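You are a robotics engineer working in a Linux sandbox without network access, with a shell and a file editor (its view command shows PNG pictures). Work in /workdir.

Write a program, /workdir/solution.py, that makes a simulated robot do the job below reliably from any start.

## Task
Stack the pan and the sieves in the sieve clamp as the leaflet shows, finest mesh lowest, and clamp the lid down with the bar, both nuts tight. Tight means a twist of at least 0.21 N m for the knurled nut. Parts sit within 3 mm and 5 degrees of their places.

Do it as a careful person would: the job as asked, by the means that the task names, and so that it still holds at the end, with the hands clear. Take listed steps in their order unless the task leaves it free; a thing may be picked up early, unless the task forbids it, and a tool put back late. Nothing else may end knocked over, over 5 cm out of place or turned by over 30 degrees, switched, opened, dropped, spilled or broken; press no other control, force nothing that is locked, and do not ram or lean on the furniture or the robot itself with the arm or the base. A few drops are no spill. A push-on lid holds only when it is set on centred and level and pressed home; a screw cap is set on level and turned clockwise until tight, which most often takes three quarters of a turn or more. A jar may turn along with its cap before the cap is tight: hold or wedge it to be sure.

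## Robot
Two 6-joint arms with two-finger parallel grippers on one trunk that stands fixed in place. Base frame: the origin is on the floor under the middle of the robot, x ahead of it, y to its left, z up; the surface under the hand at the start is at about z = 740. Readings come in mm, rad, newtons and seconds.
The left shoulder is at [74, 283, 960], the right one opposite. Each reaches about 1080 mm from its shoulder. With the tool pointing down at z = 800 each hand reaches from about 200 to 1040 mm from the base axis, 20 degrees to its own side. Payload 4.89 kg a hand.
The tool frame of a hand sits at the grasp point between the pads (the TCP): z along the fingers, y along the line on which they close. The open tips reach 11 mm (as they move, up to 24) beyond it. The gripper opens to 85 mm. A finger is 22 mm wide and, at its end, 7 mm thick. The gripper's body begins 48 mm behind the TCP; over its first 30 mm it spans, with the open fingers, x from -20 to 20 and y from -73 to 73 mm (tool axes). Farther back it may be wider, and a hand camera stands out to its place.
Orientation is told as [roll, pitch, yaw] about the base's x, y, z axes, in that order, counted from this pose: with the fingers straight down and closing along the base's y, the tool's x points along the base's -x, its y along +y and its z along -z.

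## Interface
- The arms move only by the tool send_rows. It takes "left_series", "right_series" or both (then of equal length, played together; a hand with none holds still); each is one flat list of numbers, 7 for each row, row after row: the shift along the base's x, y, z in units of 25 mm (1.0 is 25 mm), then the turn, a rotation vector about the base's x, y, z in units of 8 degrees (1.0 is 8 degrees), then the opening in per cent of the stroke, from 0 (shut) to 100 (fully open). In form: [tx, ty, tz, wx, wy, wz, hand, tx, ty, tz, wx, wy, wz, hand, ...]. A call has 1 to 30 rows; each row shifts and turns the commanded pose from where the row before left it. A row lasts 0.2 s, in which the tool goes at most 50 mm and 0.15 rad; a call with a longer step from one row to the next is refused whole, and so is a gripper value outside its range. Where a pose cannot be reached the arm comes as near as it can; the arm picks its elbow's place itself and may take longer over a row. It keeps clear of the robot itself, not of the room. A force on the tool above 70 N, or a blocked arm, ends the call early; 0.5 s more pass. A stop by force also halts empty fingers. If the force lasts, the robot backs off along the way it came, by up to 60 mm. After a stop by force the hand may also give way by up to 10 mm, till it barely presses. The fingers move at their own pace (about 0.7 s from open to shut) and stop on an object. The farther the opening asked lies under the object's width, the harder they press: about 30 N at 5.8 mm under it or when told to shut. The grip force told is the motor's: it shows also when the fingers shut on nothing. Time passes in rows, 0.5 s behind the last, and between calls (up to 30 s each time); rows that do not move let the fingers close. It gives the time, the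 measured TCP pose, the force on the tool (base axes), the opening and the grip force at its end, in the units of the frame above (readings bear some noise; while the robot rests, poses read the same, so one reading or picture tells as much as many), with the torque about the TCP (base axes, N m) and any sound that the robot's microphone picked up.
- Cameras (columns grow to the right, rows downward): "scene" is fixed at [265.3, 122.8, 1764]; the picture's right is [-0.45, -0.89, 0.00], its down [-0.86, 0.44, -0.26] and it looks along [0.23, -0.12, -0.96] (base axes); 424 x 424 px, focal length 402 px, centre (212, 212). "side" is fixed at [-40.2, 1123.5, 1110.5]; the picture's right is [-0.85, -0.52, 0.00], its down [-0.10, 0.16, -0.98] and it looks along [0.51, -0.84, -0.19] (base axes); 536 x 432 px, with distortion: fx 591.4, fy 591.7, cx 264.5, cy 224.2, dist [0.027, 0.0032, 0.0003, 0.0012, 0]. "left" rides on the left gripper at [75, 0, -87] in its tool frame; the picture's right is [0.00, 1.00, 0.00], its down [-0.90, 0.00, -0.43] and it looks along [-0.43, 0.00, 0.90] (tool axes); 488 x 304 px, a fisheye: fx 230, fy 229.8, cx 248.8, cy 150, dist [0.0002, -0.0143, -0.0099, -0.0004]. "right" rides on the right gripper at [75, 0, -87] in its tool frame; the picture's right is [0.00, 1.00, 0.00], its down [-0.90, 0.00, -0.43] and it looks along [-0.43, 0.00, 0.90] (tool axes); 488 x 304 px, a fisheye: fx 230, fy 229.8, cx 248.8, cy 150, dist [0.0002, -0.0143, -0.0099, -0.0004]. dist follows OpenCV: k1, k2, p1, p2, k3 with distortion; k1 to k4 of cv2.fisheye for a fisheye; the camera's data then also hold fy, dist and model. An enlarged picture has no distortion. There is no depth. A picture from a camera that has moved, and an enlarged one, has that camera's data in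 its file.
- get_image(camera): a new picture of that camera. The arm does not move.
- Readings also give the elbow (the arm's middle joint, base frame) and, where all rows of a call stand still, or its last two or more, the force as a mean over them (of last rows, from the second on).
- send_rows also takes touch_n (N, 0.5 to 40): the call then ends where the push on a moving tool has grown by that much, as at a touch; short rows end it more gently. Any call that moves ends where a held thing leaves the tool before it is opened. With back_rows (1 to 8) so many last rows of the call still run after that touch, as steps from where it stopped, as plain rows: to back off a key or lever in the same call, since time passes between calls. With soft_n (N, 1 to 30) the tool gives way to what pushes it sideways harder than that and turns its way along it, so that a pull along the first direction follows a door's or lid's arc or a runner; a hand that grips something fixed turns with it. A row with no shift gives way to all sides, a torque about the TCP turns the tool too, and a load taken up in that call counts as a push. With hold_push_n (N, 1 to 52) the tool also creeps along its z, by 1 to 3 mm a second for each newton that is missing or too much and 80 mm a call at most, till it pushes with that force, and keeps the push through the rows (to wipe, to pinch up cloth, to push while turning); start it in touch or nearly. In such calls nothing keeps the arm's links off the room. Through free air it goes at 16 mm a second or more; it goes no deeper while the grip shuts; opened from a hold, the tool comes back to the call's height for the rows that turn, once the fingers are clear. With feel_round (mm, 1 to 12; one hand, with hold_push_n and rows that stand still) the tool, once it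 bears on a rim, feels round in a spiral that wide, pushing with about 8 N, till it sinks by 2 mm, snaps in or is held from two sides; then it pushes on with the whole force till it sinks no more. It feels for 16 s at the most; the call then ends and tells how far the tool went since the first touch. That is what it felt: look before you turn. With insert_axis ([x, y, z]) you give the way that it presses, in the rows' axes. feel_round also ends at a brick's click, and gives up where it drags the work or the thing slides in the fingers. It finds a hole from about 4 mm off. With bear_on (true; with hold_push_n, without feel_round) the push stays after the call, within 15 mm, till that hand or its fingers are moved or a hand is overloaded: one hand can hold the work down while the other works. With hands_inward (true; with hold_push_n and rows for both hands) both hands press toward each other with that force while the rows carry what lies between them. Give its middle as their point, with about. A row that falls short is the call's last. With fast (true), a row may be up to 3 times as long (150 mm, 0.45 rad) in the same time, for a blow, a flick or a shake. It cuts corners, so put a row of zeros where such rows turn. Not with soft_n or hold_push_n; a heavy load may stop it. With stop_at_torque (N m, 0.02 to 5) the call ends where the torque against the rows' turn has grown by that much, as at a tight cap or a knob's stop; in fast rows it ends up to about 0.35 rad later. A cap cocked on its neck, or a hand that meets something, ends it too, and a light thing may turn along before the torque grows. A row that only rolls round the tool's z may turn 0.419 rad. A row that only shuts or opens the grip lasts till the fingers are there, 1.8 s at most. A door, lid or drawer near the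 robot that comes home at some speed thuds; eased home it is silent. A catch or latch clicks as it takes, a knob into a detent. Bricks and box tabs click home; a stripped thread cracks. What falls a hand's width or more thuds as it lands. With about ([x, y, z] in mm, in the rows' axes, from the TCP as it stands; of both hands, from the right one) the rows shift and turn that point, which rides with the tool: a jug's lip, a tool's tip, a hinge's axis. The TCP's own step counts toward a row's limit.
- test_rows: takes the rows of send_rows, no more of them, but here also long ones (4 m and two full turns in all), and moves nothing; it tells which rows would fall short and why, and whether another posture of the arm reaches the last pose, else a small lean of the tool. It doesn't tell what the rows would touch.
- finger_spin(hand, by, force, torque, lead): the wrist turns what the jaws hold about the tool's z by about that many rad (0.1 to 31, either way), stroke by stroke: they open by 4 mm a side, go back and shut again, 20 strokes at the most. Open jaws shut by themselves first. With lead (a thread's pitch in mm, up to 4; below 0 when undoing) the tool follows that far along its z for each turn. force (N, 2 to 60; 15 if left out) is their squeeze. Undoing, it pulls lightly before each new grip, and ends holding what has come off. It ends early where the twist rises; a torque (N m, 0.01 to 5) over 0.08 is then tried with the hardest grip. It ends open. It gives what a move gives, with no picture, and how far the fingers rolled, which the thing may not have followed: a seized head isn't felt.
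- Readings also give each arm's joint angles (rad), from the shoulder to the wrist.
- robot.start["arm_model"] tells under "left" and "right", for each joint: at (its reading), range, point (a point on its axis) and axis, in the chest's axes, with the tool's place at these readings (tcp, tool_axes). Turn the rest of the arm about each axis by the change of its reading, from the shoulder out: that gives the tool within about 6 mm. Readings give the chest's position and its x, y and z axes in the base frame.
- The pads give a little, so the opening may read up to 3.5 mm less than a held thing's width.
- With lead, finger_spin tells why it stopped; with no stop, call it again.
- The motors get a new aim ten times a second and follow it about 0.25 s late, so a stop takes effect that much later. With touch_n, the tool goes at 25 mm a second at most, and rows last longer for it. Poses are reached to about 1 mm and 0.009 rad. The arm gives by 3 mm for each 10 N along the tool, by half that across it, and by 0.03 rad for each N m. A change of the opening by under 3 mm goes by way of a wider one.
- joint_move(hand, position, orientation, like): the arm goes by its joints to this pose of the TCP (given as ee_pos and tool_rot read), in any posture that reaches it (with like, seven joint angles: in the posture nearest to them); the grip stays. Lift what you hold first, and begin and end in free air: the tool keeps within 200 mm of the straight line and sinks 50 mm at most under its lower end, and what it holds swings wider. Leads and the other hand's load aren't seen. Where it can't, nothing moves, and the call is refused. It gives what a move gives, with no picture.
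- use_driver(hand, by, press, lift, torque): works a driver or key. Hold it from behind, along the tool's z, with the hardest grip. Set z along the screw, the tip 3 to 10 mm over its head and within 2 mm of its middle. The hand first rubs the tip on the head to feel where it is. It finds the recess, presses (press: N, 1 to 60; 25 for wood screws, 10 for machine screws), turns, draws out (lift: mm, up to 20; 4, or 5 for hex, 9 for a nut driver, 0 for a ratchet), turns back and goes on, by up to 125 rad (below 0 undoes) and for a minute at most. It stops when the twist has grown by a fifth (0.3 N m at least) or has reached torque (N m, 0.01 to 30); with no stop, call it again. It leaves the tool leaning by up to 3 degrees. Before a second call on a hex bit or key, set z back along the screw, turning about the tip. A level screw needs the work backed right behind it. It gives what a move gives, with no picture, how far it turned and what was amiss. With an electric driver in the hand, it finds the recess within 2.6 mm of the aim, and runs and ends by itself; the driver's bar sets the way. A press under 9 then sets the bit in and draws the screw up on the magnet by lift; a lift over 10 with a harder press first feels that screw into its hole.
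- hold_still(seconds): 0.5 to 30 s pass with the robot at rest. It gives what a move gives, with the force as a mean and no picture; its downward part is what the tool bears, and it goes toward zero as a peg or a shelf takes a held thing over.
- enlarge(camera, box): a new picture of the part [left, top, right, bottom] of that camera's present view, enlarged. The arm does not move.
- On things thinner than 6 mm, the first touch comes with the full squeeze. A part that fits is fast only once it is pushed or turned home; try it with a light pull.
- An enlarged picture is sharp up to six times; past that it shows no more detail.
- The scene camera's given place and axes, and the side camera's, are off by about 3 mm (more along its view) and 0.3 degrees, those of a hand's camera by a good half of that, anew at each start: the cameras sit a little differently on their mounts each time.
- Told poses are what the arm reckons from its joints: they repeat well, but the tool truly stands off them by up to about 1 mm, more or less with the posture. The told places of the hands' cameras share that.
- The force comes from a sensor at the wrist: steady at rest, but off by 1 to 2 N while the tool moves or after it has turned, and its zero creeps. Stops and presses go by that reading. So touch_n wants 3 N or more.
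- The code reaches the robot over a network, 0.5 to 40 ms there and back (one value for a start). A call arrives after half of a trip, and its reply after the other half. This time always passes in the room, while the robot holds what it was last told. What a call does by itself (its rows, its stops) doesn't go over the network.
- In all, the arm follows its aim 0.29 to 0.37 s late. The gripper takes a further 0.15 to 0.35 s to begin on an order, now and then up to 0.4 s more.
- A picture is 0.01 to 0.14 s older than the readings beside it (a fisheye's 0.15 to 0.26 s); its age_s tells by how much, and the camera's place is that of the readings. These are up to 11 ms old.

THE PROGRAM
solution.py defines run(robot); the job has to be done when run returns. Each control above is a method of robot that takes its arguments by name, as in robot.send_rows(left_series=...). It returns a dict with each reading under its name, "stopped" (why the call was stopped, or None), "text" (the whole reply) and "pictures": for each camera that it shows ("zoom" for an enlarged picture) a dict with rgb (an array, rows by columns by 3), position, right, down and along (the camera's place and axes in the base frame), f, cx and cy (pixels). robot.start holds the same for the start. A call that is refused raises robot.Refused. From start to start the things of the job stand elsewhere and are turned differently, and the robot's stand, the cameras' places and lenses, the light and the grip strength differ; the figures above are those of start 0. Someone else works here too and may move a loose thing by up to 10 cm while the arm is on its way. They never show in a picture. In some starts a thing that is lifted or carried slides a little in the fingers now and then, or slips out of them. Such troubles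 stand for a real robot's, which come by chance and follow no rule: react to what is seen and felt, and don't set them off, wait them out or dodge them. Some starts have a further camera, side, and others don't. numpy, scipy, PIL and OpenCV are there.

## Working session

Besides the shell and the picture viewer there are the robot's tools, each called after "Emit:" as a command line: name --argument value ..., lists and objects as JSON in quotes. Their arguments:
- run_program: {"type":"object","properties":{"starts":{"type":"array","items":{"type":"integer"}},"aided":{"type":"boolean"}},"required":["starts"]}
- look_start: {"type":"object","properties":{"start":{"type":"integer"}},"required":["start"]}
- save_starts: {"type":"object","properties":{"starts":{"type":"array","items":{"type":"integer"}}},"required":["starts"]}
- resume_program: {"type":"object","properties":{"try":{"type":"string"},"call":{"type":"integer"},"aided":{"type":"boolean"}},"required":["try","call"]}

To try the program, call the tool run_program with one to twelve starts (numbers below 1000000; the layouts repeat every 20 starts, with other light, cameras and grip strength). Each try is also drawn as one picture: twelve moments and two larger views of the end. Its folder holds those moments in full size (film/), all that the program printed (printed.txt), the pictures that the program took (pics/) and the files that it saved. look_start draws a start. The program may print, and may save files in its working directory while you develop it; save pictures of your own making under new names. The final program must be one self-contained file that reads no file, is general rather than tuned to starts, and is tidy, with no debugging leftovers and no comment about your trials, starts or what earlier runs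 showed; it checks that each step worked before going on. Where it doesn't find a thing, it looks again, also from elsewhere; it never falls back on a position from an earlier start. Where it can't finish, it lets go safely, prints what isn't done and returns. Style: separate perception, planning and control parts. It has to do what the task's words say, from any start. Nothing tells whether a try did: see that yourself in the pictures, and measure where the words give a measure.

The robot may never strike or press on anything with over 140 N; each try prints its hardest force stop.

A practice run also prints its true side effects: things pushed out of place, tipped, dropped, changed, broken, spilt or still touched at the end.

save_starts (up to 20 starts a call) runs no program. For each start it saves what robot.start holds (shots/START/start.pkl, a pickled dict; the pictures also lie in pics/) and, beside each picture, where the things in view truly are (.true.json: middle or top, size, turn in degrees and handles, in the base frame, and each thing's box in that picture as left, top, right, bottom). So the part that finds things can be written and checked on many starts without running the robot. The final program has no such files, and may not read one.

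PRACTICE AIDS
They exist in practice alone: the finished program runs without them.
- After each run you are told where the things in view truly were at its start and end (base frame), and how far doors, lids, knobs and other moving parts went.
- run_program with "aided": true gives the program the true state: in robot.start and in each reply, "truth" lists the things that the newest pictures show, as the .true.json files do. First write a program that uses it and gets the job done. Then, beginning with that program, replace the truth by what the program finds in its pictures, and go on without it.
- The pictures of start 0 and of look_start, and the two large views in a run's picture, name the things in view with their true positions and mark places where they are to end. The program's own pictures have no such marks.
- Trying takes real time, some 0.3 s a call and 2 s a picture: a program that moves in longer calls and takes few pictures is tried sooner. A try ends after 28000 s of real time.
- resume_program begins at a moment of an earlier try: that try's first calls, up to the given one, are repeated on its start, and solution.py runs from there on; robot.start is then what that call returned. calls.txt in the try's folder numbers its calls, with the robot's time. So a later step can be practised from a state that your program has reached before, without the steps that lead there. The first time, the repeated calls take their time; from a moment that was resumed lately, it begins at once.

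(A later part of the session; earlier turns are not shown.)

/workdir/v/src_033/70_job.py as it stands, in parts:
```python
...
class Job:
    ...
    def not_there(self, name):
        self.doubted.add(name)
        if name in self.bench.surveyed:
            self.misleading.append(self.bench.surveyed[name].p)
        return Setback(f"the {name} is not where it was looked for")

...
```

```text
truly, at the start (base frame, mm): sieve clamp middle [775.0, -102.0, 843.0], turned 109.0 degrees; sieve pan middle [518.0, -319.0, 754.0], turned 71.0 degrees; purple sieve middle [760.0, 229.0, 758.0], turned -176.0 degrees; blue sieve middle [637.0, 226.0, 758.0], turned -90.0 degrees; green sieve middle [853.0, -324.0, 758.0], turned -90.0 degrees; yellow sieve middle [555.0, -70.0, 754.0], turned -54.0 degrees; orange sieve middle [1030.0, 231.0, 754.0], turned -84.0 degrees; red sieve middle [741.0, 124.0, 758.0], turned 4.0 degrees; sieve lid middle [447.0, 65.0, 757.0], turned 76.0 degrees; clamp bar middle [732.0, -237.0, 746.0], turned 2.0 degrees; knurled nut middle [679.0, -336.0, 752.0], turned 40.0 degrees; knurled nut middle [870.0, -407.0, 752.0], turned 74.0 degrees; sieve tray middle [745.0, 170.0, 745.0], turned -90.0 degrees; sieve clamp tray middle [745.0, -380.0, 746.0], turned -90.0 degrees
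truly, at the end (base frame, mm): sieve clamp middle [775.0, -102.0, 843.0], turned 108.0 degrees; sieve pan middle [776.0, -101.0, 772.0], turned 108.0 degrees; purple sieve middle [776.0, -101.0, 794.0], turned 109.0 degrees; blue sieve middle [776.0, -101.0, 816.0], turned -73.0 degrees; green sieve middle [775.0, -101.0, 838.0], turned -72.0 degrees; yellow sieve middle [776.0, -101.0, 860.0], turned -71.0 degrees; orange sieve middle [775.0, -101.0, 882.0], turned -73.0 degrees; red sieve middle [776.0, -101.0, 904.0], turned -71.0 degrees; sieve lid middle [776.0, -102.0, 929.0], turned 50.0 degrees; clamp bar middle [775.0, -102.0, 927.0], turned -71.0 degrees; knurled nut middle [756.0, -43.0, 941.0], turned -3.0 degrees; knurled nut middle [795.0, -160.0, 941.0], turned 92.0 degrees
 90 tilt 0.3 F[1.3, -0.5, 1.9] w 40.0 t 1137.8   err [-0.2 -0.1  0.6]
Done.
END real 1627 cpu 129
                                                                                                                                                                                                                                                                                                                                                                                                                                                                                                                                                                                                                                                                                                                                                                                                                                                                                                                                                                                                                                                                                                                                                                                                                                                                                                                                                                                                                                                                                                                                                         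                                                                                                                                                                                                                                                                                                                                                                                                                                                                                                                                                                                                                                                                                                                                                                                                                                                                                                                                       .

start 243: the program ran to its end; ended at 1031 s after 333 calls; force stops 0; side effects: none; picture: runs/033_start243/film.png
truly, at the start (base frame, mm): sieve clamp middle [704.0, 49.0, 843.0], turned -164.0 degrees; sieve pan middle [697.0, -255.0, 758.0], turned 73.0 degrees; purple sieve middle [438.0, 180.0, 754.0], turned -126.0 degrees; blue sieve middle [587.0, 326.0, 758.0], turned -90.0 degrees; green sieve middle [447.0, -217.0, 754.0], turned -69.0 degrees; yellow sieve middle [655.0, 217.0, 758.0], turned 144.0 degrees; orange sieve middle [803.0, 326.0, 758.0], turned -90.0 degrees; red sieve middle [514.0, 24.0, 754.0], turned 21.0 degrees; sieve lid middle [695.0, 326.0, 761.0], turned -90.0 degrees; clamp bar middle [561.0, -380.0, 755.0], turned -1.0 degrees; knurled nut middle [544.0, -146.0, 750.0], turned -147.0 degrees; knurled nut middle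 [653.0, -120.0, 748.0], turned 27.0 degrees; sieve clamp tray middle [695.0, -280.0, 746.0], turned -90.0 degrees; sieve tray middle [695.0, 270.0, 745.0], turned -90.0 degrees; sieve stack leaflet middle [975.0, 1.0, 873.0], turned -91.0 degrees
truly, at the end (base frame, mm): sieve clamp middle [704.0, 49.0, 843.0], turned -164.0 degrees; sieve pan middle [704.0, 49.0, 772.0], turned 15.0 degrees; purple sieve middle [704.0, 48.0, 794.0], turned -165.0 degrees; blue sieve middle [705.0, 48.0, 816.0], turned -165.0 degrees; green sieve middle [704.0, 49.0, 838.0], turned 16.0 degrees; yellow sieve middle [704.0, 49.0, 860.0], turned -164.0 degrees; orange sieve middle [704.0, 48.0, 882.0], turned -161.0 degrees; red sieve middle [704.0, 47.0, 904.0], turned 15.0 degrees; sieve lid middle [704.0, 48.0, 929.0], turned -119.0 degrees; clamp bar middle [703.0, 48.0, 927.0], turned 16.0 degrees; knurled nut middle [644.0, 32.0, 941.0], turned 72.0 degrees; knurled nut middle [763.0, 65.0, 941.0], turned 4.0 degrees
w 90 tilt 0.4 F[0.4, 1.0, 0.5] w 40.3 t 1031.3   err [-0.4  0.1 -0.2]
Done.
END real 1595 cpu 114
                                                                                                                                                                                                                                                                                                                                                                                                                                                                                                                                                                                                                                                                                                                                                                                                                                                                                                                                                                                                                                                                                                                                                                                                                                                                                                                      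                                                                                                                                                                                                                                                                                                                                                                                                                                                                                                                                                                                                                                                                                                                                                                                                                                                                                                                                                                                                                                                                                                                                                                          .
```

```bash
cd /workdir; for r in runs/033_start2*; do echo "== $r: $(grep -E '^(pan|[a-z]+ sieve|lid|bar|first nut|second nut|left|right): |^set_aside|^drag|^search|SOUND' $r/printed.txt | sed 's/ real.*//; s/is not where it was looked for/NOTTHERE/' | tr '\n' '|' | cut -c1-420)"; done; echo; awk '/install red/{f=1} /install bar/{f=0} f' runs/033_start241/printed.txt | grep -v "^    go " | cut -c1-200 | head -50
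```

```text
== runs/033_start225: green sieve: the green sieve NOTTHERE|red sieve: the red sieve left the fingers|
== runs/033_start233: 
== runs/033_start234: yellow sieve: the yellow sieve NOTTHERE|
== runs/033_start235: search_likely bar|search_table bar|first nut: the first nut NOTTHERE|
== runs/033_start236: 
== runs/033_start237: pan: the pan NOTTHERE|
== runs/033_start238: 
== runs/033_start239: 
== runs/033_start240: first nut: the first nut NOTTHERE|
== runs/033_start241: first nut: the first nut left the fingers|set_aside right|
== runs/033_start242: set_aside left|set_aside left|search_likely bar|search_table bar|drag bar|
== runs/033_start243: bar: the bar NOTTHERE|

install red sieve real 463
pick red sieve real 463
    open 85.0 l [453.4 126.6 870.8] yaw -21 tilt 0.2 F[-0.2, -1.0, -0.4] w 85.2 t 312.4  
  fit#51 inspect SIEVE p[517.5 103.5 767.4] d[-0.5  1.3 -2.6] tilt 0.3 yaw 0.0 sup 0.98/201 10.9s
    open 85 l [453.4 126.6 870.8] yaw -21 tilt 0.2 F[-0.2, -1.0, -0.4] w 85.2 t 312.4  
  fit#52 refit<hover SIEVE p[517.3 103.4 767.8] d[-0.3 -0.1  0.4] tilt 0.1 yaw 21.0 sup 0.99/196 0.5s
    feel l [517.3 103.1 763.7] yaw -19 tilt 0.2 F[0.0, 0.0, 0.2] w 85.2 t 326.0  
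    open 0 l [517.5 103.1 763.9] yaw -19 tilt 0.3 F[0.2, -0.3, -0.2] w 76.1 t 327.9  
  fit#53 measure_hold<g SIEVE p[-0.  -0.   3.7] d[-0.  -0.  -0.8] tilt 0.3 yaw 40.0 sup 0.98/169 0.7s
  hold [-0.  -0.   3.7] tilt 0.0 yaw 40.0
insert left real 495
  fit#54 refit<check_clamp CLAMP+ p[ 536. -152.  758.] d[0.1 0.2 0. ] tilt 0.0 yaw -30.5 sup 0.97/198 0.9s
  fit#55 sight<check_clamp ROD_TIP p[ 482.4 -120.7  946. ] d[-0.2 -0.3  0. ] tilt 0.0 yaw -30.5 sup 1.00/90 0.3s
  fit#56 measure_hold<g SIEVE p[-0.1 -0.   3.8] d[-0.1  0.   0.1] tilt 0.3 yaw 40.0 sup 0.99/169 0.7s
  hold [-0.1 -0.   3.8] tilt 0.0 yaw 40.0
  fit#57 sight<sight_seat SIEVE p[ 535.5 -152.7  896. ] d[-0.2 -0.4  0. ] tilt 0.0 yaw -30.5 sup 0.88/99 0.3s
  offset [-0.  -0.1  0. ]
    feel l [ 535.4 -153.2  913.9] yaw -71 tilt 0.3 F[-0.3, 0.1, 3.2] w 75.6 t 341.9  
    press {} l [ 535.5 -153.3  913.8] yaw -71 tilt 0.3 F[-0.8, 1.3, 8.0] w 75.6 t 343.6   
    open 85 l [ 535.5 -153.3  913.9] yaw -71 tilt 0.4 F[0.1, -0.5, 0.0] w 85.2 t 345.3  
  fit#58 refit<check_seated SIEVE p[ 535.3 -152.5  917.6] d[-0.5 -0.3 -0.4] tilt 0.3 yaw -30.5 sup 0.98/195 0.2s
install lid real 524
pick lid real 524
    open 85.0 l [561.1  26.4 850.7] yaw -26 tilt 0.1 F[0.3, -1.1, -0.2] w 85.2 t 352.9  
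  fit#59 inspect LID p[624.   -4.3 749.1] d[-0.2 -0.6 -1.9] tilt 0.5 yaw 0.0 sup 0.85/146 1.3s
    open 36 l [561.1  26.4 850.7] yaw -26 tilt 0.1 F[0.5, -1.2, -0.3] w 36.0 t 356.6  
  fit#60 refit<hover LID p[623.9  -4.1 749.1] d[-0.1  0.3 -0. ] tilt 1.1 yaw 0.0 sup 0.98/132 0.2s
    feel l [624.8  -4.5 777.3] yaw -30 tilt 0.3 F[-0.3, 0.0, -0.3] w 36.0 t 364.0  
    open 0 l [624.8  -4.5 777.3] yaw -30 tilt 0.3 F[-0.1, 0.1, -0.3] w 15.6 t 365.3  
  fit#61 measure_hold<g LID p[ -0.5   0.1 -27.6] d[-0.5  0.1  0.4] tilt 1.0 yaw 30.0 sup 0.91/98 0.1s
  hold [ -0.5   0.1 -27.6] tilt 0.0 yaw 30.0
insert left real 544
  fit#62 refit<check_clamp CLAMP+ p[ 535.7 -151.9  758. ] d[-0.1  0.4  0. ] tilt 0.0 yaw -30.5 sup 0.88/198 0.4s
  fit#63 sight<check_clamp ROD_TIP p[ 482.3 -120.6  946. ] d[-0.  -0.3  0. ] tilt 0.0 yaw -30.5 sup 0.99/90 0.1s
  fit#64 measure_hold<g LID p[ -0.4   0.2 -28. ] d[ 0.1  0.1 -0.4] tilt 0.7 yaw 30.0 sup 0.92/99 0.1s
  hold [ -0.4   0.2 -28. ] tilt 0.0 yaw 30.0
  fit#65 sight<sight_seat SIEVE p[ 535.4 -152.2  918. ] d[-0.3 -0.1  0. ] tilt 0.0 yaw -30.5 sup 0.98/96 0.1s
  offset [0. 0. 0.]
    feel l [ 536.1 -153.   949.1] yaw -61 tilt 0.2 F[0.1, -0.1, 0.1] w 15.6 t 378.2 stopped in row 4 (left hand): the force on the tool changed by as much 
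    press {} l [ 536.1 -153.   949.1] yaw -61 tilt 0.2 F[-1.2, 0.6, 8.0] w 15.6 t 379.9   
    open 36 l [ 536.1 -153.   949.1] yaw -61 tilt 0.2 F[-0.1, -0.1, -0.1] w 35.5 t 381.8  
  fit#66 refit<check_seated LID p[ 535.7 -152.3  920.9] d[ 0.1 -0.2 -0.1] tilt 1.0 yaw -30.5 sup 0.95/129 0.1s
```

```bash
cd /workdir; cat build.sh; wc -l src/*.py; awk 'length>120{print FILENAME": "FNR}' src/*.py; diff -r src v/src_033 && echo same
```

```text
#!/bin/bash
# build.sh [dev [mode [probe]]]
cd /workdir; cat src/*.py > solution.py; [ "$1" = dev ] && sed "s/^#MODE#/MODE='${2:-plain}'; PROBE=${3:-False}/" ex/hooks.py >> solution.py; python3 -m py_compile solution.py && wc -l solution.py
  216 src/10_geometry.py
  140 src/20_shapes.py
  235 src/30_fit.py
  153 src/40_survey.py
  412 src/50_planning.py
  168 src/60_hand.py
  455 src/70_job.py
 1779 total
same
```

```bash
cd /workdir; cat src/10_geometry.py src/20_shapes.py
```

```text
"""Stack the pan, the sieves and the lid in the sieve clamp, and clamp them down with the bar and both nuts.

Perception fits edge models of the things to the pictures: the scene camera's to find them, a hand
camera's to measure them before each grasp, in the hand and over their seats. Planning chooses grasps
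and ways that keep clear of all that is known. Control moves the arms, checks each step by sight or
by feel, and repeats it after a setback.
"""

import copy
import itertools
from dataclasses import dataclass, field, replace

import cv2
import numpy as np
from scipy.optimize import linear_sum_assignment
from scipy.spatial.transform import Rotation

# ======================================================================================
# Geometry (mm and rad throughout)
# ======================================================================================

UP = np.array([0.0, 0.0, 1.0])
DEG = np.pi / 180


def turn(vector):
    """Rotation matrix (or matrices) of a rotation vector."""
    return Rotation.from_rotvec(vector).as_matrix()


def unit(vector):
    return vector / np.maximum(np.linalg.norm(vector, axis=-1, keepdims=True), 1e-9)


def wrap(angle, period=2 * np.pi):
    return (angle + period / 2) % period - period / 2


def heading(angle):
    return np.array([np.cos(angle), np.sin(angle), 0.0])


def lean_to(axis):
    """The level rotation vector that takes the vertical to this axis."""
    pivot = np.cross(UP, axis)
    if np.linalg.norm(pivot) < 1e-9:
        return np.array([0.0 if axis[2] > 0 else np.pi, 0.0, 0.0])
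    return unit(pivot) * np.arccos(np.clip(axis[2], -1, 1))


@dataclass
class Frame:
    """A rigid pose: the origin p and the axes, which are the columns of R."""
    p: np.ndarray
    R: np.ndarray = field(default_factory=lambda: np.eye(3))

    @staticmethod
    def upright(x, y, z, yaw=0.0):
        return Frame(np.array([x, y, z], float), turn(UP * yaw))

    def __matmul__(self, other):
        return Frame(self.p + self.R @ other.p, self.R @ other.R)

    def inverse(self):
        return Frame(-self.R.T @ self.p, self.R.T)

    def to_world(self, points):
        return self.p + np.asarray(points, float) @ self.R.T

    def to_local(self, points):
        return (np.asarray(points, float) - self.p) @ self.R

    def shifted(self, offset):
        return Frame(self.p + offset, self.R)

    def nudged(self, step):
        """Shifted by step[:3] and turned about its origin by step[3:], in world axes."""
        return Frame(self.p + step[:3], turn(step[3:]) @ self.R)

    def spun(self, angle):
        """Turned about its own z axis."""
        return Frame(self.p, self.R @ turn(UP * angle))

    def raised(self, height):
        """Shifted along its own z axis."""
        return self.shifted(self.axis * height)

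    def levelled(self, limit=np.pi):
        """Set upright, if it leans by less than the limit."""
        return Frame.upright(*self.p, self.yaw) if self.tilt <= limit else self

    def unrolled(self, limit):
        """Rolled about its own x axis until its y axis is level, if that takes less than the limit."""
        roll = np.arctan2(self.R[2, 1], self.R[2, 2])
        return Frame(self.p, self.R @ turn([-roll, 0, 0])) if abs(roll) <= limit else self

    def step_to(self, other):
        """The step by which this frame is nudged onto another."""
        return np.concatenate([other.p - self.p, Rotation.from_matrix(other.R @ self.R.T).as_rotvec()])

    @property
    def axis(self):
        return self.R[:, 2]

    @property
    def tilt(self):
        return np.arccos(np.clip(self.R[2, 2], -1, 1))

    @property
    def yaw(self):
        level = turn(-lean_to(self.axis)) @ self.R
        return np.arctan2(level[1, 0], level[0, 0])


@dataclass
class Solid:
    """An upright cylinder (size: radius) or box (size: half lengths), with bores (x, y, radius)."""
    size: object
    z0: float
    z1: float
    x: float = 0.0
    y: float = 0.0
    bores: tuple = ()

    def distance(self, points):
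        """Signed distance from the solid, its bores filled."""
        d = points - [self.x, self.y, (self.z0 + self.z1) / 2]
        along = np.abs(d[..., 2]) - (self.z1 - self.z0) / 2
        if np.isscalar(self.size):
            q = np.stack([np.hypot(d[..., 0], d[..., 1]) - self.size, along], -1)
        else:
            q = np.concatenate([np.abs(d[..., :2]) - self.size, along[..., None]], -1)
        return np.linalg.norm(np.maximum(q, 0), axis=-1) + np.minimum(q.max(-1), 0)

    def hides(self, points, eye, grow):
        """Which points are hidden from the eye by this solid, grown by that much all round."""
        start = points - [self.x, self.y, 0]
        length = np.linalg.norm(eye - points, axis=1)
        way = (eye - points) / length[:, None]

        def slab(i, low, high):
            rate = np.where(np.abs(way[:, i]) < 1e-9, 1e-9, way[:, i])
            a, b = (low - start[:, i]) / rate, (high - start[:, i]) / rate
            return np.minimum(a, b), np.maximum(a, b)

        def tube(x, y, radius):
            s = start[:, :2] - [x, y]
            a = np.maximum((way[:, :2] ** 2).sum(1), 1e-9)
            b = (s * way[:, :2]).sum(1)
            root = np.sqrt(np.maximum(b * b - a * ((s * s).sum(1) - radius ** 2), 0))
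            return (-b - root) / a, (-b + root) / a

        spans = [(0 * length, length), slab(2, self.z0 - grow, self.z1 + grow)]
        if np.isscalar(self.size):
            spans.append(tube(0, 0, self.size + grow))
        else:
            spans += [slab(i, -half - grow, half + grow) for i, half in enumerate(self.size)]
        low, high = np.max([s[0] for s in spans], 0), np.min([s[1] for s in spans], 0)
        inside = np.maximum(high - low, 0)
        for x, y, radius in self.bores:
            a, b = tube(x, y, radius - grow)
            inside -= np.maximum(np.minimum(high, b) - np.maximum(low, a), 0)
        return inside > 0.05


@dataclass
class Shape:
    """A thing's solids, and the edges by which it is recognised."""
    solids: list
    circles: list = ()     # (x, y, z, radius), level
    lines: list = ()       # (from, to)
    walls: list = ()       # (x, y, z0, z1, radius): upright cylinders, seen by their outlines
    spacing: float = 3.0

    def edges(self, eye):
        """Points on the edges that can be seen from the eye, and the edges' directions there."""
        lines = [np.array(line, float) for line in self.lines]
        for x, y, z0, z1, radius in self.walls:
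            reach = np.hypot(eye[0] - x, eye[1] - y)
            if reach > radius + 1:
                for side in (-1, 1):
                    angle = np.arctan2(eye[1] - y, eye[0] - x) + side * np.arccos(radius / reach)
                    foot = [x, y, 0] + radius * heading(angle)
                    lines.append(np.array([foot + UP * z0, foot + UP * z1]))
        points, ways = [], []
        for a, b in lines:
            n = max(1, int(np.linalg.norm(b - a) / self.spacing))
            points.append(a + np.outer((np.arange(n) + 0.5) / n, b - a))
            ways.append(np.tile(unit(b - a), (n, 1)))
        for x, y, z, radius in self.circles:
            spokes = ring(1.0, 0.0, max(16, int(2 * np.pi * radius / self.spacing)))
            points.append([x, y, z] + radius * spokes)
            ways.append(np.cross(UP, spokes))
        points, ways = np.vstack(points), np.vstack(ways)
        seen = ~self.hides(points, eye, -0.3)
        return points[seen], ways[seen]

    def hides(self, points, eye, grow):
        hidden = np.zeros(len(points), bool)
        for solid in self.solids:
            hidden |= solid.hides(points, eye, grow)
        return hidden


def outline(half_x, half_y, z):
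    """The four sides of a level rectangle."""
    corners = [(half_x, half_y, z), (-half_x, half_y, z), (-half_x, -half_y, z), (half_x, -half_y, z)]
    return list(zip(corners, corners[1:] + corners[:1]))


def ring(radius, z, count):
    """Points evenly spread round a level circle."""
    angles = np.linspace(0, 2 * np.pi, count, endpoint=False)
    return np.stack([radius * np.cos(angles), radius * np.sin(angles), np.full(count, z)], 1)


# ======================================================================================
# The things of the job. A thing's frame lies in the middle of its top face.
# ======================================================================================

TABLE_Z = 740.0
TABLE_HALF = np.array([430.0, 625.0, 0.0])
TRAY_FLOOR, PLATE_HEIGHT = 4.0, 18.0
ROD_X, ROD_HEIGHT = 62.0, 188.0
THREAD_PITCH = 1.25

SIEVE = Shape(
    [Solid(38, -22, 0, bores=((0, 0, 35),)), Solid(35, -20, -19), Solid(34.5, -28, -20, bores=((0, 0, 31.25),))],
    circles=[(0, 0, 0, 38), (0, 0, 0, 35), (0, 0, -22, 38),
             (0, 0, -26, 34.5), (0, 0, -28, 33), (0, 0, -27.5, 31.25), (0, 0, -20.5, 31.25)],
    walls=[(0, 0, -22, 0, 38)])
LID = Shape(
    [Solid(38, -3, 0), Solid(34.5, -9, -3), Solid(8, 0, 25)],
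    circles=[(0, 0, 0, 38), (0, 0, -3, 38), (0, 0, 25, 8)],
    walls=[(0, 0, 2, 25, 8)])
BAR_HOLES = ((-ROD_X, 0, 5.25), (0, 0, 10), (ROD_X, 0, 5.25))
BAR = Shape(
    [Solid((76, 15), -12, 0, bores=BAR_HOLES)],
    circles=[(x, y, 0, radius) for x, y, radius in BAR_HOLES],
    lines=outline(76, 15, 0) + outline(76, 15, -12))
NUT = Shape(
    [Solid(15, -11, 0, bores=((0, 0, 4.3),)), Solid(9, -17, -11)],
    circles=[(0, 0, 0, 15), (0, 0, -11, 15), (0, 0, 0, 4.3), (0, 0, -17, 9), (0, 0, -17, 5.4)],
    walls=[(0, 0, -11, 0, 15), (0, 0, -17, -11, 9)], spacing=1.5)
RODS = [Solid(4, 0, ROD_HEIGHT, x=side * ROD_X) for side in (-1, 1)]
CLAMP = Shape(
    [Solid((85, 58), -14, 0), Solid(40, 0, 5.5, bores=((0, 0, 35),)), *RODS],
    circles=[(0, 0, 5.5, 40), (0, 0, 5.5, 35)],
    lines=outline(85, 58, 0) + outline(85, 58, -14),
    walls=[(side * ROD_X, 0, 10, 168, 4) for side in (-1, 1)], spacing=4)
ROD_TIP = Shape(
    [Solid(3.1, -3, 0), Solid(4, -40, -3)],
    circles=[(0, 0, 0, 3.1), (0, 0, -3, 4)],
    walls=[(0, 0, -13, -3, 4)], spacing=0.7)
ROD_TIP_IN_BAR = replace(ROD_TIP, circles=[*ROD_TIP.circles, (0, 0, -14, 5.25)])
TRAY = Shape(
    [Solid((165, 122.5), -11, -7)]
    + [Solid((165, 2), -7, 0, y=side * 120.5) for side in (-1, 1)]
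    + [Solid((2, 122.5), -7, 0, x=side * 163) for side in (-1, 1)]
    + [Solid((18, 5), -7, 2, x=-119, y=side * 36) for side in (-1, 1)],
    lines=outline(160.5, 118, 0), spacing=8)
TABLE = Shape([], lines=outline(*TABLE_HALF), spacing=4)

# The leaflet's frame lies in its sheet, in the middle of the lower edge, with x up the sheet.
LEAFLET_LEAN = turn([0, -60 * DEG, 0])
LEAFLET = Shape(
    [Solid((150, 210), -3, 0, x=150)],
    lines=[((x, -210, 0), (x, 210, 0)) for x in (0, 95, 182, 269, 300)]
    + [((0, y, 0), (300, y, 0)) for y in (-210, 210)]
    + [((95, y, 0), (269, y, 0)) for y in (-121, -40, 40, 121)], spacing=10)
LEAFLET_BULK = Solid((150, 210), -70, 0, x=150)


@dataclass(eq=False)
class Kind:
    """What is alike for things of one shape."""
    shape: Shape
    height: float                # of the frame over the thing's underside
    radius: float                # of a sphere that holds the thing
    patches: np.ndarray          # points on its surface at which its colour is read
    period: float = 0.0          # of its look as it is turned; 0 if it is round
    width: float = 0.0           # between the pads
    opening: float = 0.0         # of the fingers round it
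    grip_depths: tuple = ()      # of the fingertips under the frame, the best first
    tilt_noise: float = 0.0      # a measured tilt under this counts as none
    least_support: float = 0.55  # of a fit in the scene camera's pictures
    toppled: tuple = ()          # (tilt, height of the frame) of the other ways in which it can lie

    @property
    def rests(self):
        return ((0.0, self.height), *self.toppled)


TOPPLED_TILT = 30 * DEG
SIEVE_KIND = Kind(SIEVE, 28, 46, ring(36.5, 0, 48), width=76, opening=85, grip_depths=(19, 13),
                  tilt_noise=1.5 * DEG, toppled=((17 * DEG, 36), (34 * DEG, 42), (90 * DEG, 38), (180 * DEG, 0)))
LID_KIND = Kind(LID, 9, 44, ring(34, 0, 24), width=16, opening=36, grip_depths=(-4,), tilt_noise=2.5 * DEG)
BAR_KIND = Kind(BAR, 12, 80, np.array([(x, y, 0) for x in (-45, -30, 30, 45) for y in (-7, 0, 7)]),
                period=np.pi, width=30, opening=40, grip_depths=(10, 7), tilt_noise=0.7 * DEG)
NUT_KIND = Kind(NUT, 17, 24, ring(10, 0, 16), width=30, opening=40, grip_depths=(13, 8),
                tilt_noise=4 * DEG, toppled=((45 * DEG, 18.4), (90 * DEG, 15), (180 * DEG, 0)))
CLAMP_KIND = Kind(CLAMP, PLATE_HEIGHT, 110, ring(1, 0, 24) * [78, 52, 0], period=np.pi, least_support=0.42)
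TRAY_KIND = Kind(TRAY, 11, 210, np.array([(x, y, -7) for x in range(-140, 141, 40) for y in (-100, 0, 100)]),
                 period=np.pi)

SIEVES = ("pan", "purple sieve", "blue sieve", "green sieve", "yellow sieve", "orange sieve", "red sieve")
NUTS = ("first nut", "second nut")
TRAYS = ("first tray", "second tray")
PARTS = (*SIEVES, "lid", "bar", *NUTS)
KINDS = {"clamp": CLAMP_KIND, **dict.fromkeys(SIEVES, SIEVE_KIND), "lid": LID_KIND, "bar": BAR_KIND,
         **dict.fromkeys(NUTS, NUT_KIND), **dict.fromkeys(TRAYS, TRAY_KIND)}

# Hue in degrees (None for grey) and log brightness, both against the table.
COLOURS = {"pan": (None, -0.9), "purple sieve": (-65, -0.55), "blue sieve": (-113, -0.55),
           "green sieve": (171, -0.55), "yellow sieve": (81, -0.3), "orange sieve": (57, -0.45),
           "red sieve": (31, -0.6), "lid": (None, 0.1), "bar": (None, -0.05), "clamp": (-140, -0.65),
           **dict.fromkeys(NUTS, (76, -0.5)), **dict.fromkeys(TRAYS, (None, -0.33))}

# Where the parts sit over the clamp's plate. A nut's seat is on the rod's tip, before it is turned.
NEST_DEPTH, NEST_PLAY = 6.0, 0.4
BAR_TOP = 175.0
NUT_TRAVEL = 7.3
SEATS = {**{name: Frame.upright(0, 0, 28 + 22 * level) for level, name in enumerate(SIEVES)},
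         "lid": Frame.upright(0, 0, BAR_TOP - 12), "bar": Frame.upright(0, 0, BAR_TOP),
         **{name: Frame.upright(side * ROD_X, 0, BAR_TOP + 17 + NUT_TRAVEL) for name, side in zip(NUTS, (1, -1))}}
LABEL_SPAN = 52 * DEG   # a sieve has two labels, on its +y and its -y side

# ======================================================================================
# The gripper. Its frame lies at the TCP, with z back along the fingers and the camera at -x.
# ======================================================================================

FULL_OPENING = 85.0
CAMERA_PLACE = np.array([-75.0, 0.0, 87.0])
OPEN_FINGERS = Shape([], spacing=1.0, lines=[
    [(x, side * y, z) for x, y, z in line] for side in (-1, 1) for line in (
        [(11, 42.6, 25.5), (11, 42.6, -4)], [(5, 42.6, -10.9), (-5, 42.6, -10.9)],
        [(-11, 44, 25.5), (-11, 44, -5)], [(-11, 49.1, 25.5), (-11, 49.1, -3)],
        [(-11, 44.5, 26.55), (-11, 48.6, 26.55)],
        [(-10.25, 14.6, 48.6), (-10.25, 7.86, 48.6)], [(-10.25, 7.86, 48.6), (-10.25, 0, 50.7)])])


def tip_reach(opening):
    """How far the fingertips reach beyond the TCP."""
    return np.interp(opening, [0, 16, 30, 45, 60, 76, 85], [24, 24, 23.2, 21.6, 18.8, 14.5, 11])


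def gripper_shape(opening):
    """What of the gripper can hide things from its own camera."""
    tip, solids = -tip_reach(opening), [Solid((12, 16), 48, 60), Solid(37.5, 67, 200)]
    for side in (-1, 1):
        solids += [Solid((11, 3.5), tip, tip + 38, y=side * (opening / 2 + 3.5)),
                   Solid((8, 5), tip + 6, tip + 50, y=side * (opening / 2 + 11)),
                   Solid((20, 25), tip + 44, 93, y=side * (opening / 4 + 30))]
    return Shape(solids)
```

```bash
cd /workdir; cat src/30_fit.py src/40_survey.py
```

```text
# ======================================================================================
# Perception: fitting shapes to pictures
# ======================================================================================

def sample(image, uv):
    """Image values at sub-pixel places uv (..., 2)."""
    flat = uv.reshape(-1, 2).astype(np.float32)
    grid = np.zeros((-(-len(flat) // 512) * 512, 2), np.float32)
    grid[:len(flat)] = flat
    values = cv2.remap(image, grid.reshape(-1, 512, 2), None, cv2.INTER_LINEAR)
    return values.reshape(len(grid), -1)[:len(flat)].reshape(uv.shape[:-1] + image.shape[2:])


def blur(image, sigma):
    return cv2.GaussianBlur(image, (0, 0), sigma)


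def edge_field(tone):
    """The edge direction at each pixel, as a vector at twice its angle whose length tends to one."""
    gx, gy = (cv2.Sobel(tone, cv2.CV_32F, dx, dy) / 8 for dx, dy in ((1, 0), (0, 1)))
    xx, yy, xy = (gx * gx).sum(2), (gy * gy).sum(2), (gx * gy).sum(2)
    energy = xx + yy
    floor = max(8 * np.median(energy[energy > 0]), 0.02 ** 2)
    return np.dstack([xx - yy, 2 * xy]) / (energy + floor)[..., None]


def told_camera(picture):
    axes = np.column_stack([picture[name] for name in ("right", "down", "along")])
    return Frame(np.array(picture["position"], float), Rotation.from_matrix(axes).as_matrix())


class View:
    """A picture with its camera. `blockers` are the (shape, frame) pairs that may hide things in it."""

    def __init__(self, picture, camera=None, blockers=()):
        self.rgb = picture["rgb"]
        self.camera = camera or told_camera(picture)
        self.focal = np.array([picture["f"], picture.get("fy", picture["f"])])
        self.centre = np.array([picture["cx"], picture["cy"]]) - 0.5
        self.fisheye = picture["dist"] if picture.get("model") == "fisheye" else None
        self.size = np.array(self.rgb.shape[1::-1])
        self.blockers = list(blockers)
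        self.smooth = blur(self.rgb.astype(np.float32) + 25, 0.8)
        self.tone = np.log(self.smooth)
        self.grey = np.percentile(self.tone[::8, ::8].reshape(-1, 3), 70, axis=0)
        self.field = edge_field(self.tone)

    def within(self, frame):
        """This view in the axes of a frame."""
        view = copy.copy(self)
        view.camera = frame.inverse() @ self.camera
        view.blockers = [(shape, frame.inverse() @ place) for shape, place in self.blockers]
        return view

    def project(self, points):
        local = self.camera.to_local(points)
        flat = local[..., :2] / np.maximum(local[..., 2:], 1e-3)
        if self.fisheye is not None:
            radius = np.maximum(np.linalg.norm(flat, axis=-1, keepdims=True), 1e-9)
            angle = np.minimum(np.arctan(radius), 1.3)
            flat = flat / radius * angle * np.polyval([*self.fisheye[::-1], 1], angle ** 2)
        return self.centre + self.focal * flat

    def scale(self, point):
        """Pixels to the millimetre at this point."""
        return self.focal[0] / max(self.camera.to_local(point)[2], 1.0)

    def shows(self, points, border=3):
        uv = self.project(points)
        seen = ((uv > border) & (uv < self.size - 1 - border)).all(1)
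        for shape, frame in self.blockers:
            seen &= ~shape.hides(frame.to_local(points), frame.to_local(self.camera.p), 1.0)
        return seen

    def edges(self, shape, frame, border=3):
        """The shape's visible edge points in world axes, and the edges' normals in the picture."""
        points, ways = shape.edges(frame.to_local(self.camera.p))
        points, ways = frame.to_world(points), ways @ frame.R.T
        seen = self.shows(points, border)
        points, ways = points[seen], ways[seen]
        along = unit(self.project(points + 0.1 * ways) - self.project(points))
        return points, along[:, ::-1] * [1, -1]


@dataclass
class Fit:
    frame: Frame
    support: float   # the share of the visible edge points at which the pictures have an edge
    count: int       # how many edge points were visible

    def good(self, support=0.65, count=30):
        return self.support >= support and self.count >= count


def leeway(xy=0.0, z=0.0, tilt=0.0, yaw=0.0):
    """How far a pose may be off: shifts along x, y, z and turns about them."""
    return np.array([xy, xy, z, tilt, tilt, yaw], float)


def edge_scores(shape, frame, views, steps, softness):
    """How well the edges match the pictures for each of many small steps from this frame."""
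    total, count = np.zeros(len(steps)), 0
    turns = turn(steps[:, 3:])
    for view in views:
        points, normals = view.edges(shape, frame, -np.abs(steps[:, :3]).max() * view.scale(frame.p))
        stride = max(1, len(points) // 160)
        points, normals = points[::stride], normals[::stride]
        if len(points):
            moved = frame.p + steps[:, None, :3] + (points - frame.p) @ turns.transpose(0, 2, 1)
            soft = blur(view.field, max(0.7, softness * view.scale(frame.p)))
            doubled = np.stack([normals[:, 0] ** 2 - normals[:, 1] ** 2, 2 * normals.prod(1)], 1)
            total += (sample(soft, view.project(moved)) * doubled).sum((1, 2))
            count += len(points)
    return total / max(count, 1)


def search(shape, frame, views, spread, rng):
    """The best match within the spread about a frame, by random steps that narrow down."""
    lever = np.array([1, 1, 1, *[np.linalg.norm(shape.edges(UP * 500)[0], axis=1).mean()] * 3])
    steps = rng.uniform(-1, 1, (1500 if spread.max() < 30 else 12000, 6)) * spread
    for softness in np.geomspace(max(1.6, spread.max() / 50), 0.3, 6):
        steps[0] = 0
        best = steps[np.argsort(-edge_scores(shape, frame, views, steps, softness))[:20]]
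        frame = frame.nudged(best[0])
        jitter = np.minimum(spread / 2, 1.3 * softness / lever)
        steps = (best - best[0])[rng.integers(len(best), size=400)] + rng.normal(size=(400, 6)) * jitter
    return frame


def edge_offsets(view, uv, normals, reach):
    """For each point, how far along its normal the likeliest edge lies (pixels), and how clear it is."""
    offsets = np.arange(-np.ceil(reach) - 2, np.ceil(reach) + 2.1, 0.5)
    line = uv[:, None] + offsets[:, None] * normals[:, None]
    along = (normals[:, ::-1] * [1, -1])[:, None]
    profile = np.mean([sample(view.smooth, line + k * along) for k in (-2, -1, 0, 1, 2)], 0)
    slope = np.linalg.norm((profile[:, 2:] - profile[:, :-2]) / profile.mean(1, keepdims=True), axis=2)
    before, middle, after = slope[:, :-2], slope[:, 1:-1], slope[:, 2:]
    offsets = offsets[2:-2]
    clear = np.where((middle >= before) & (middle > after), middle / (middle + 0.03), 0)
    rows, best = np.arange(len(uv)), (clear * np.exp(-2 * (offsets / reach) ** 2)).argmax(1)
    a, b, c = before[rows, best], middle[rows, best], after[rows, best]
    fine = np.clip(0.25 * (a - c) / np.minimum(a - 2 * b + c, -1e-9), -0.25, 0.25)
    return offsets[best] + fine, clear[rows, best]


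def refine(shape, frame, views, expected, spread):
    """Robust least squares on the distances to the nearest edges, weakly drawn to the expected frame."""
    free = spread > 0
    probes = np.diag([0.1] * 3 + [0.001] * 3)[free]
    support = np.zeros(0)
    for reach in (2.0, 1.5, 1.2, 0.9, 0.7, 0.7, 0.7):
        rates, errors, weights, matches = [], [], [], []
        for view in views:
            points, normals = view.edges(shape, frame)
            if not len(points):
                continue
            uv, scale = view.project(points), view.scale(frame.p)
            pixels = max(reach * scale, 2.5 * reach)
            offset, clear = edge_offsets(view, uv, normals, pixels)
            local = frame.to_local(points)
            rates.append(np.stack([((view.project(frame.nudged(probe).to_world(local)) - uv) * normals).sum(1)
                                   / probe.sum() for probe in probes], 1))
            errors.append(offset)
            weights.append(clear ** 2 * np.maximum(1 - (offset / pixels) ** 2, 0) ** 2)
            matches.append((np.abs(offset) < max(0.5 * scale, 1.2)) & (clear > 0.3))
        if not rates:
            break
        rates, errors, weights, support = map(np.concatenate, (rates, errors, weights, matches))
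        prior = 4 / spread[free] ** 2
        step = np.zeros(6)
        step[free] = np.linalg.solve(rates.T @ (rates * weights[:, None]) + np.diag(prior),
                                     rates.T @ (weights * errors) + prior * frame.step_to(expected)[free])
        frame = frame.nudged(step)
    return Fit(frame, support.mean() if len(support) else 0.0, len(support))


def fit_shape(shape, frame, views, spread, tries=2):
    """Where the shape stands, within about the spread of this frame."""
    rng = np.random.default_rng(0)
    starts = [frame] + [search(shape, frame, views, spread, rng) for _ in range(tries)]
    fits = [refine(shape, start, views, frame, spread) for start in starts]
    return max(fits, key=lambda fit: fit.support + 0.04 * (fit is fits[0]))


def lifted_onto(ground, shape, fit, eye):
    """The fit moved along the line of sight, in which it is least sure, till the shape is not under the ground."""
    frame = fit.frame
    lowest = frame.to_world(shape.edges(frame.to_local(frame.p - UP * 1e4))[0])[:, 2].min()
    sunk = max(ground(frame.p) - 1.5 - lowest, 0)
    return replace(fit, frame=frame.shifted((eye - frame.p) * sunk / (eye - frame.p)[2]))


def lying_poses(kind, middle, ground):
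    """(frame, spread) for each way in which a part can lie with its middle over this point."""
    for tilt, height in kind.rests if kind.toppled else ():
        aslant = 0 < tilt < np.pi
        for yaw in np.arange(8 if aslant else 1) * np.pi / 4:
            R = turn(heading(yaw) * tilt)
            place = np.append(middle[:2] + R[:2, 2] * kind.height / 2, ground(middle) + height)
            yield Frame(place, R), leeway(xy=16, z=5, tilt=0.12, yaw=0.4 * aslant)


def fit_part(kind, frame, view, ground):
    """Where a loose part lies near this frame, and in which of the ways in which it can lie."""
    def fit_from(guess, spread, tries):
        return lifted_onto(ground, kind.shape, fit_shape(kind.shape, guess, [view], spread, tries), view.camera.p)

    def evidence(fit):
        score = edge_scores(kind.shape, fit.frame, [view], np.zeros((1, 6)), 0.2)[0]
        return fit.count * (score - 0.3) + 4 * (fit is near)

    turnable = bool(kind.period or frame.tilt > TOPPLED_TILT)
    best = near = fit_from(frame, leeway(xy=16, z=9, tilt=0.1 if kind is SIEVE_KIND else 0.3, yaw=0.1 * turnable), 2)
    for _ in range(3):
        others = [fit_from(frame, leeway(xy=40, z=15, tilt=0.15, yaw=0.3 * turnable), 2)]
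        others += [fit_from(*guess, 1) for guess in lying_poses(kind, frame.raised(-kind.height / 2).p, ground)]
        best = max([best, *others], key=evidence)
        if best.good(0.88):
            break
        frame = best.frame
    if kind is BAR_KIND:    # its sides look like its top, so a tilt is believed only if it is plain
        level = fit_from(best.frame.levelled(), leeway(xy=8, z=8, yaw=0.04), 2)
        return level if evidence(level) > 0.9 * evidence(best) else best
    return best


def sight(shape, frame, view):
    """How far a mark stands to the side of where it is expected; None if it is not made out near there."""
    fit = fit_shape(shape, frame, [view], leeway(xy=4))
    offset = fit.frame.p - frame.p
    return offset if fit.good(0.55, 20) and np.linalg.norm(offset) < 5 else None



# ======================================================================================
# Perception: finding the things on the table
# ======================================================================================

class Plan:
    """The edges and colours that some views show on a level plane, on a grid whose rows run along x."""

    def __init__(self, views, low, high, z, cell=2.0):
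        self.cell = cell
        self.points = np.stack(np.broadcast_arrays(
            np.arange(low[0], high[0], cell)[:, None], np.arange(low[1], high[1], cell), z), -1)
        self.field = np.zeros((*self.points.shape[:2], 2), np.float32)
        self.colours = np.zeros(self.points.shape, np.float32)
        coarse, cover = self.points[::3, ::3], np.zeros(self.points.shape[:2], np.float32)
        for view in views:
            seen = view.shows(coarse.reshape(-1, 3)).reshape(coarse.shape[:2]).astype(np.uint8)
            seen = cv2.resize(cv2.erode(seen, np.ones((2, 2))), self.field.shape[1::-1]) > 0
            if seen.any():
                box = tuple(slice(index.min(), index.max() + 1) for index in seen.nonzero())
                pixels = cell * view.scale(self.points[seen].mean(0))
                tone = sample(blur(view.tone, 0.3 * pixels), view.project(self.points[box]))
                self.field[box] += edge_field(tone) * seen[box][..., None]
                self.colours[seen] = tone[seen[box]] - view.grey
                cover += seen
        self.field = blur(self.field / np.maximum(cover, 1)[..., None], 0.7)

    def match(self, shape, yaw):
        """For each cell, how well the shape's edges are met with the shape standing there."""
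        points, ways = (values @ turn(UP * yaw).T for values in shape.edges(UP * 1e4))
        level = np.abs(ways[:, 2]) < 0.5
        cells, ways = np.round(points[level, :2] / self.cell).astype(int), ways[level]
        half = np.abs(cells).max(0)
        kernel = np.zeros((*(2 * half + 1), 2), np.float32)
        doubled = np.stack([ways[:, 0] ** 2 - ways[:, 1] ** 2, -2 * ways[:, 0] * ways[:, 1]], 1)
        np.add.at(kernel, tuple((cells + half).T), doubled / len(cells))
        return sum(cv2.filter2D(self.field[..., i], -1, kernel[..., i], borderType=cv2.BORDER_CONSTANT)
                   for i in (0, 1))

    def candidates(self, shape, yaws, apart, count):
        """The best matches as (score, frame), no two of them nearer than `apart`."""
        scores = np.array([self.match(shape, yaw) for yaw in yaws])
        return [(score, Frame.upright(*self.points[i, j], yaws[scores[:, i, j].argmax()]))
                for score, i, j in self.peaks(scores.max(0), apart, count)]

    def peaks(self, scores, apart, count):
        """The highest scores as (score, row, column), no two of them nearer than `apart`."""
        scores, found = scores.astype(np.float32), []
        for _ in range(count):
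            i, j = np.unravel_index(scores.argmax(), scores.shape)
            found.append((scores[i, j], i, j))
            cv2.circle(scores, (int(j), int(i)), int(apart / self.cell), -1, -1)
        return found


def colour_of(kind, frame, views):
    """A thing's log colour against the grey of its surroundings, or None if it is not in view."""
    points, readings = frame.to_world(kind.patches), []
    for view in views:
        seen = points[view.shows(points)]
        if len(seen):
            readings.append(sample(view.tone, view.project(seen)) - view.grey)
    return np.median(np.vstack(readings), 0) if readings else None


def colour_mismatch(name, colour):
    """How unlike this thing's colour a reading is; 0.4 lies between the two nearest sieves."""
    if colour is None:
        return 9.0
    chroma = colour @ np.array([[1, -1, 0], np.array([1, 1, -2]) / np.sqrt(3)]).T
    chroma = unit(chroma) * np.clip((np.linalg.norm(chroma, axis=-1, keepdims=True) - 0.1) / 0.13, 0, 1)
    hue, brightness = COLOURS[name]
    expected = 0 if hue is None else heading(hue * DEG)[:2]
    return np.hypot(np.linalg.norm(chroma - expected, axis=-1), 0.5 * (colour.mean(-1) - brightness))


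def has_colour(name, frame, views):
    """Whether what stands there looks like this thing, and like no other of its kind."""
    colour = colour_of(KINDS[name], frame, views)
    best = min(colour_mismatch(other, colour) for other in KINDS if KINDS[other] is KINDS[name])
    return colour_mismatch(name, colour) <= min(best, 0.45)


def find_table(scene, others):
    """The table's front edge is the last long step from dark to bright; its outline then gives its middle."""
    strip = Plan([scene], (100, -500), (420, 500), TABLE_Z, 4.0)
    light = strip.colours.mean(2)
    steps = ((light[3:] - light[:-3] > 0.12) & (light[3:] > -0.5) & (light[3:] != 0)).mean(1)
    front = strip.points[np.flatnonzero(steps >= 0.7 * steps.max())[-1], 0, 0]
    plan = Plan([scene, *others], (100, -1100), (1400, 1100), TABLE_Z, 4.0)
    at_front = np.abs(plan.points[..., 0] - TABLE_HALF[0] - front) < 9
    _, i, j = plan.peaks(np.where(at_front, plan.match(TABLE, 0), -1), 0, 1)[0]
    return Frame(plan.points[i, j])


def find_leaflet(view, table):
    back = table @ Frame(np.array([205.0, 0, 2]), LEAFLET_LEAN)
    fit = fit_shape(LEAFLET, back, [view], np.array([90, 330, 1, 0, 0, 0.14]))
    return fit.frame if fit.good(0.7, 100) else None


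def is_apart(point, places, distance):
    return all(np.hypot(*(point - place)[:2]) > distance for place in places)


def find_things(names, views, table, taken):
    """The frames of those of the named things that the views show, away from the taken places."""
    found = {}
    for kind in dict.fromkeys(KINDS[name] for name in names):
        wanted = [name for name in names if KINDS[name] is kind]
        ground = TABLE_Z + (TRAY_FLOOR / 2 if wanted[0] in PARTS else 0)
        plan = Plan(views, table.p - TABLE_HALF, table.p + TABLE_HALF, ground + kind.height)
        yaws = np.arange(-kind.period / 2, kind.period / 2, 4.5 / kind.radius) if kind.period else [0.0]
        places = [] if kind is TRAY_KIND else [*taken, *(frame.p for frame in found.values())]
        spread = leeway(xy=12, yaw=0.05 * bool(kind.period))
        fits = [fit_shape(kind.shape, frame, views, spread, tries=1)
                for score, frame in plan.candidates(kind.shape, yaws, min(kind.radius, 60), len(wanted) + 9)
                if score > kind.least_support - 0.1 and is_apart(frame.p, places, min(0.6 * kind.radius, 30))]
        fits = [fit for fit in fits if fit.good(kind.least_support, 20)]
        colours = [colour_of(kind, fit.frame, views) for fit in fits]
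        mismatch = np.array([[colour_mismatch(name, colour) for colour in colours] for name in wanted])
        later = 0.001 * np.arange(len(wanted))[:, None]     # of two alike, the one needed first is left missing
        cost = np.where(mismatch < 0.35, mismatch - later - [fit.support for fit in fits], 9)
        found.update({wanted[i]: fits[j].frame for i, j in zip(*linear_sum_assignment(cost)) if cost[i, j] < 9})
    return found


def find_blots(name, views, table, taken):
    """Frames at the largest patches of a part's colour away from the taken places; it may lie there toppled."""
    kind = KINDS[name]
    plan = Plan(views, table.p - TABLE_HALF, table.p + TABLE_HALF, TABLE_Z + kind.width / 2)
    alike = colour_mismatch(name, plan.colours) < (0.2 if COLOURS[name][0] is None else 0.4)
    shares = blur(alike.astype(np.float32), kind.width / 2 / plan.cell)
    points = [plan.points[i, j] for share, i, j in plan.peaks(shares, kind.width, 8) if share > 0.06]
    return [Frame.upright(x, y, TABLE_Z + kind.height) for x, y, z in points if is_apart((x, y, z), taken, 30)][:3]


def turned_to_labels(frame, view):
    """A sieve's frame turned so that its white labels lie on its y axis; unchanged if its wall is hidden."""
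    spokes = ring(1.0, 0.0, 360)
    wall = frame.to_world([38.2 * spokes - UP * depth for depth in (2, 6, 7.5, 10, 12.5, 15, 16, 19.5)])
    facing = (spokes * unit(frame.to_local(view.camera.p) * [1, 1, 0] - 38 * spokes)).sum(1)
    weight = np.clip(facing - 0.2, 0, 0.5) * view.shows(wall[0]) * view.shows(wall[-1])
    if weight.sum() < 15:
        return frame
    whiteness = sample(view.tone, view.project(wall)).min(2)
    contrast = np.sort(whiteness[1:-1], 0)[-2] - whiteness[[0, -1]].mean(0)
    threshold = max(0.4 * np.percentile(contrast[weight > weight.max() / 3], 90), 0.15)
    angles, yaws = np.arange(360) * DEG, np.arange(-90, 90) * DEG
    labelled = np.abs(wrap(angles - yaws[:, None] - np.pi / 2, np.pi)) < LABEL_SPAN / 2
    score = labelled @ (weight * np.clip(2.5 * (contrast / threshold - 1), -1, 1))
    return frame.spun(yaws[np.argmax(score - np.abs(yaws))])
```

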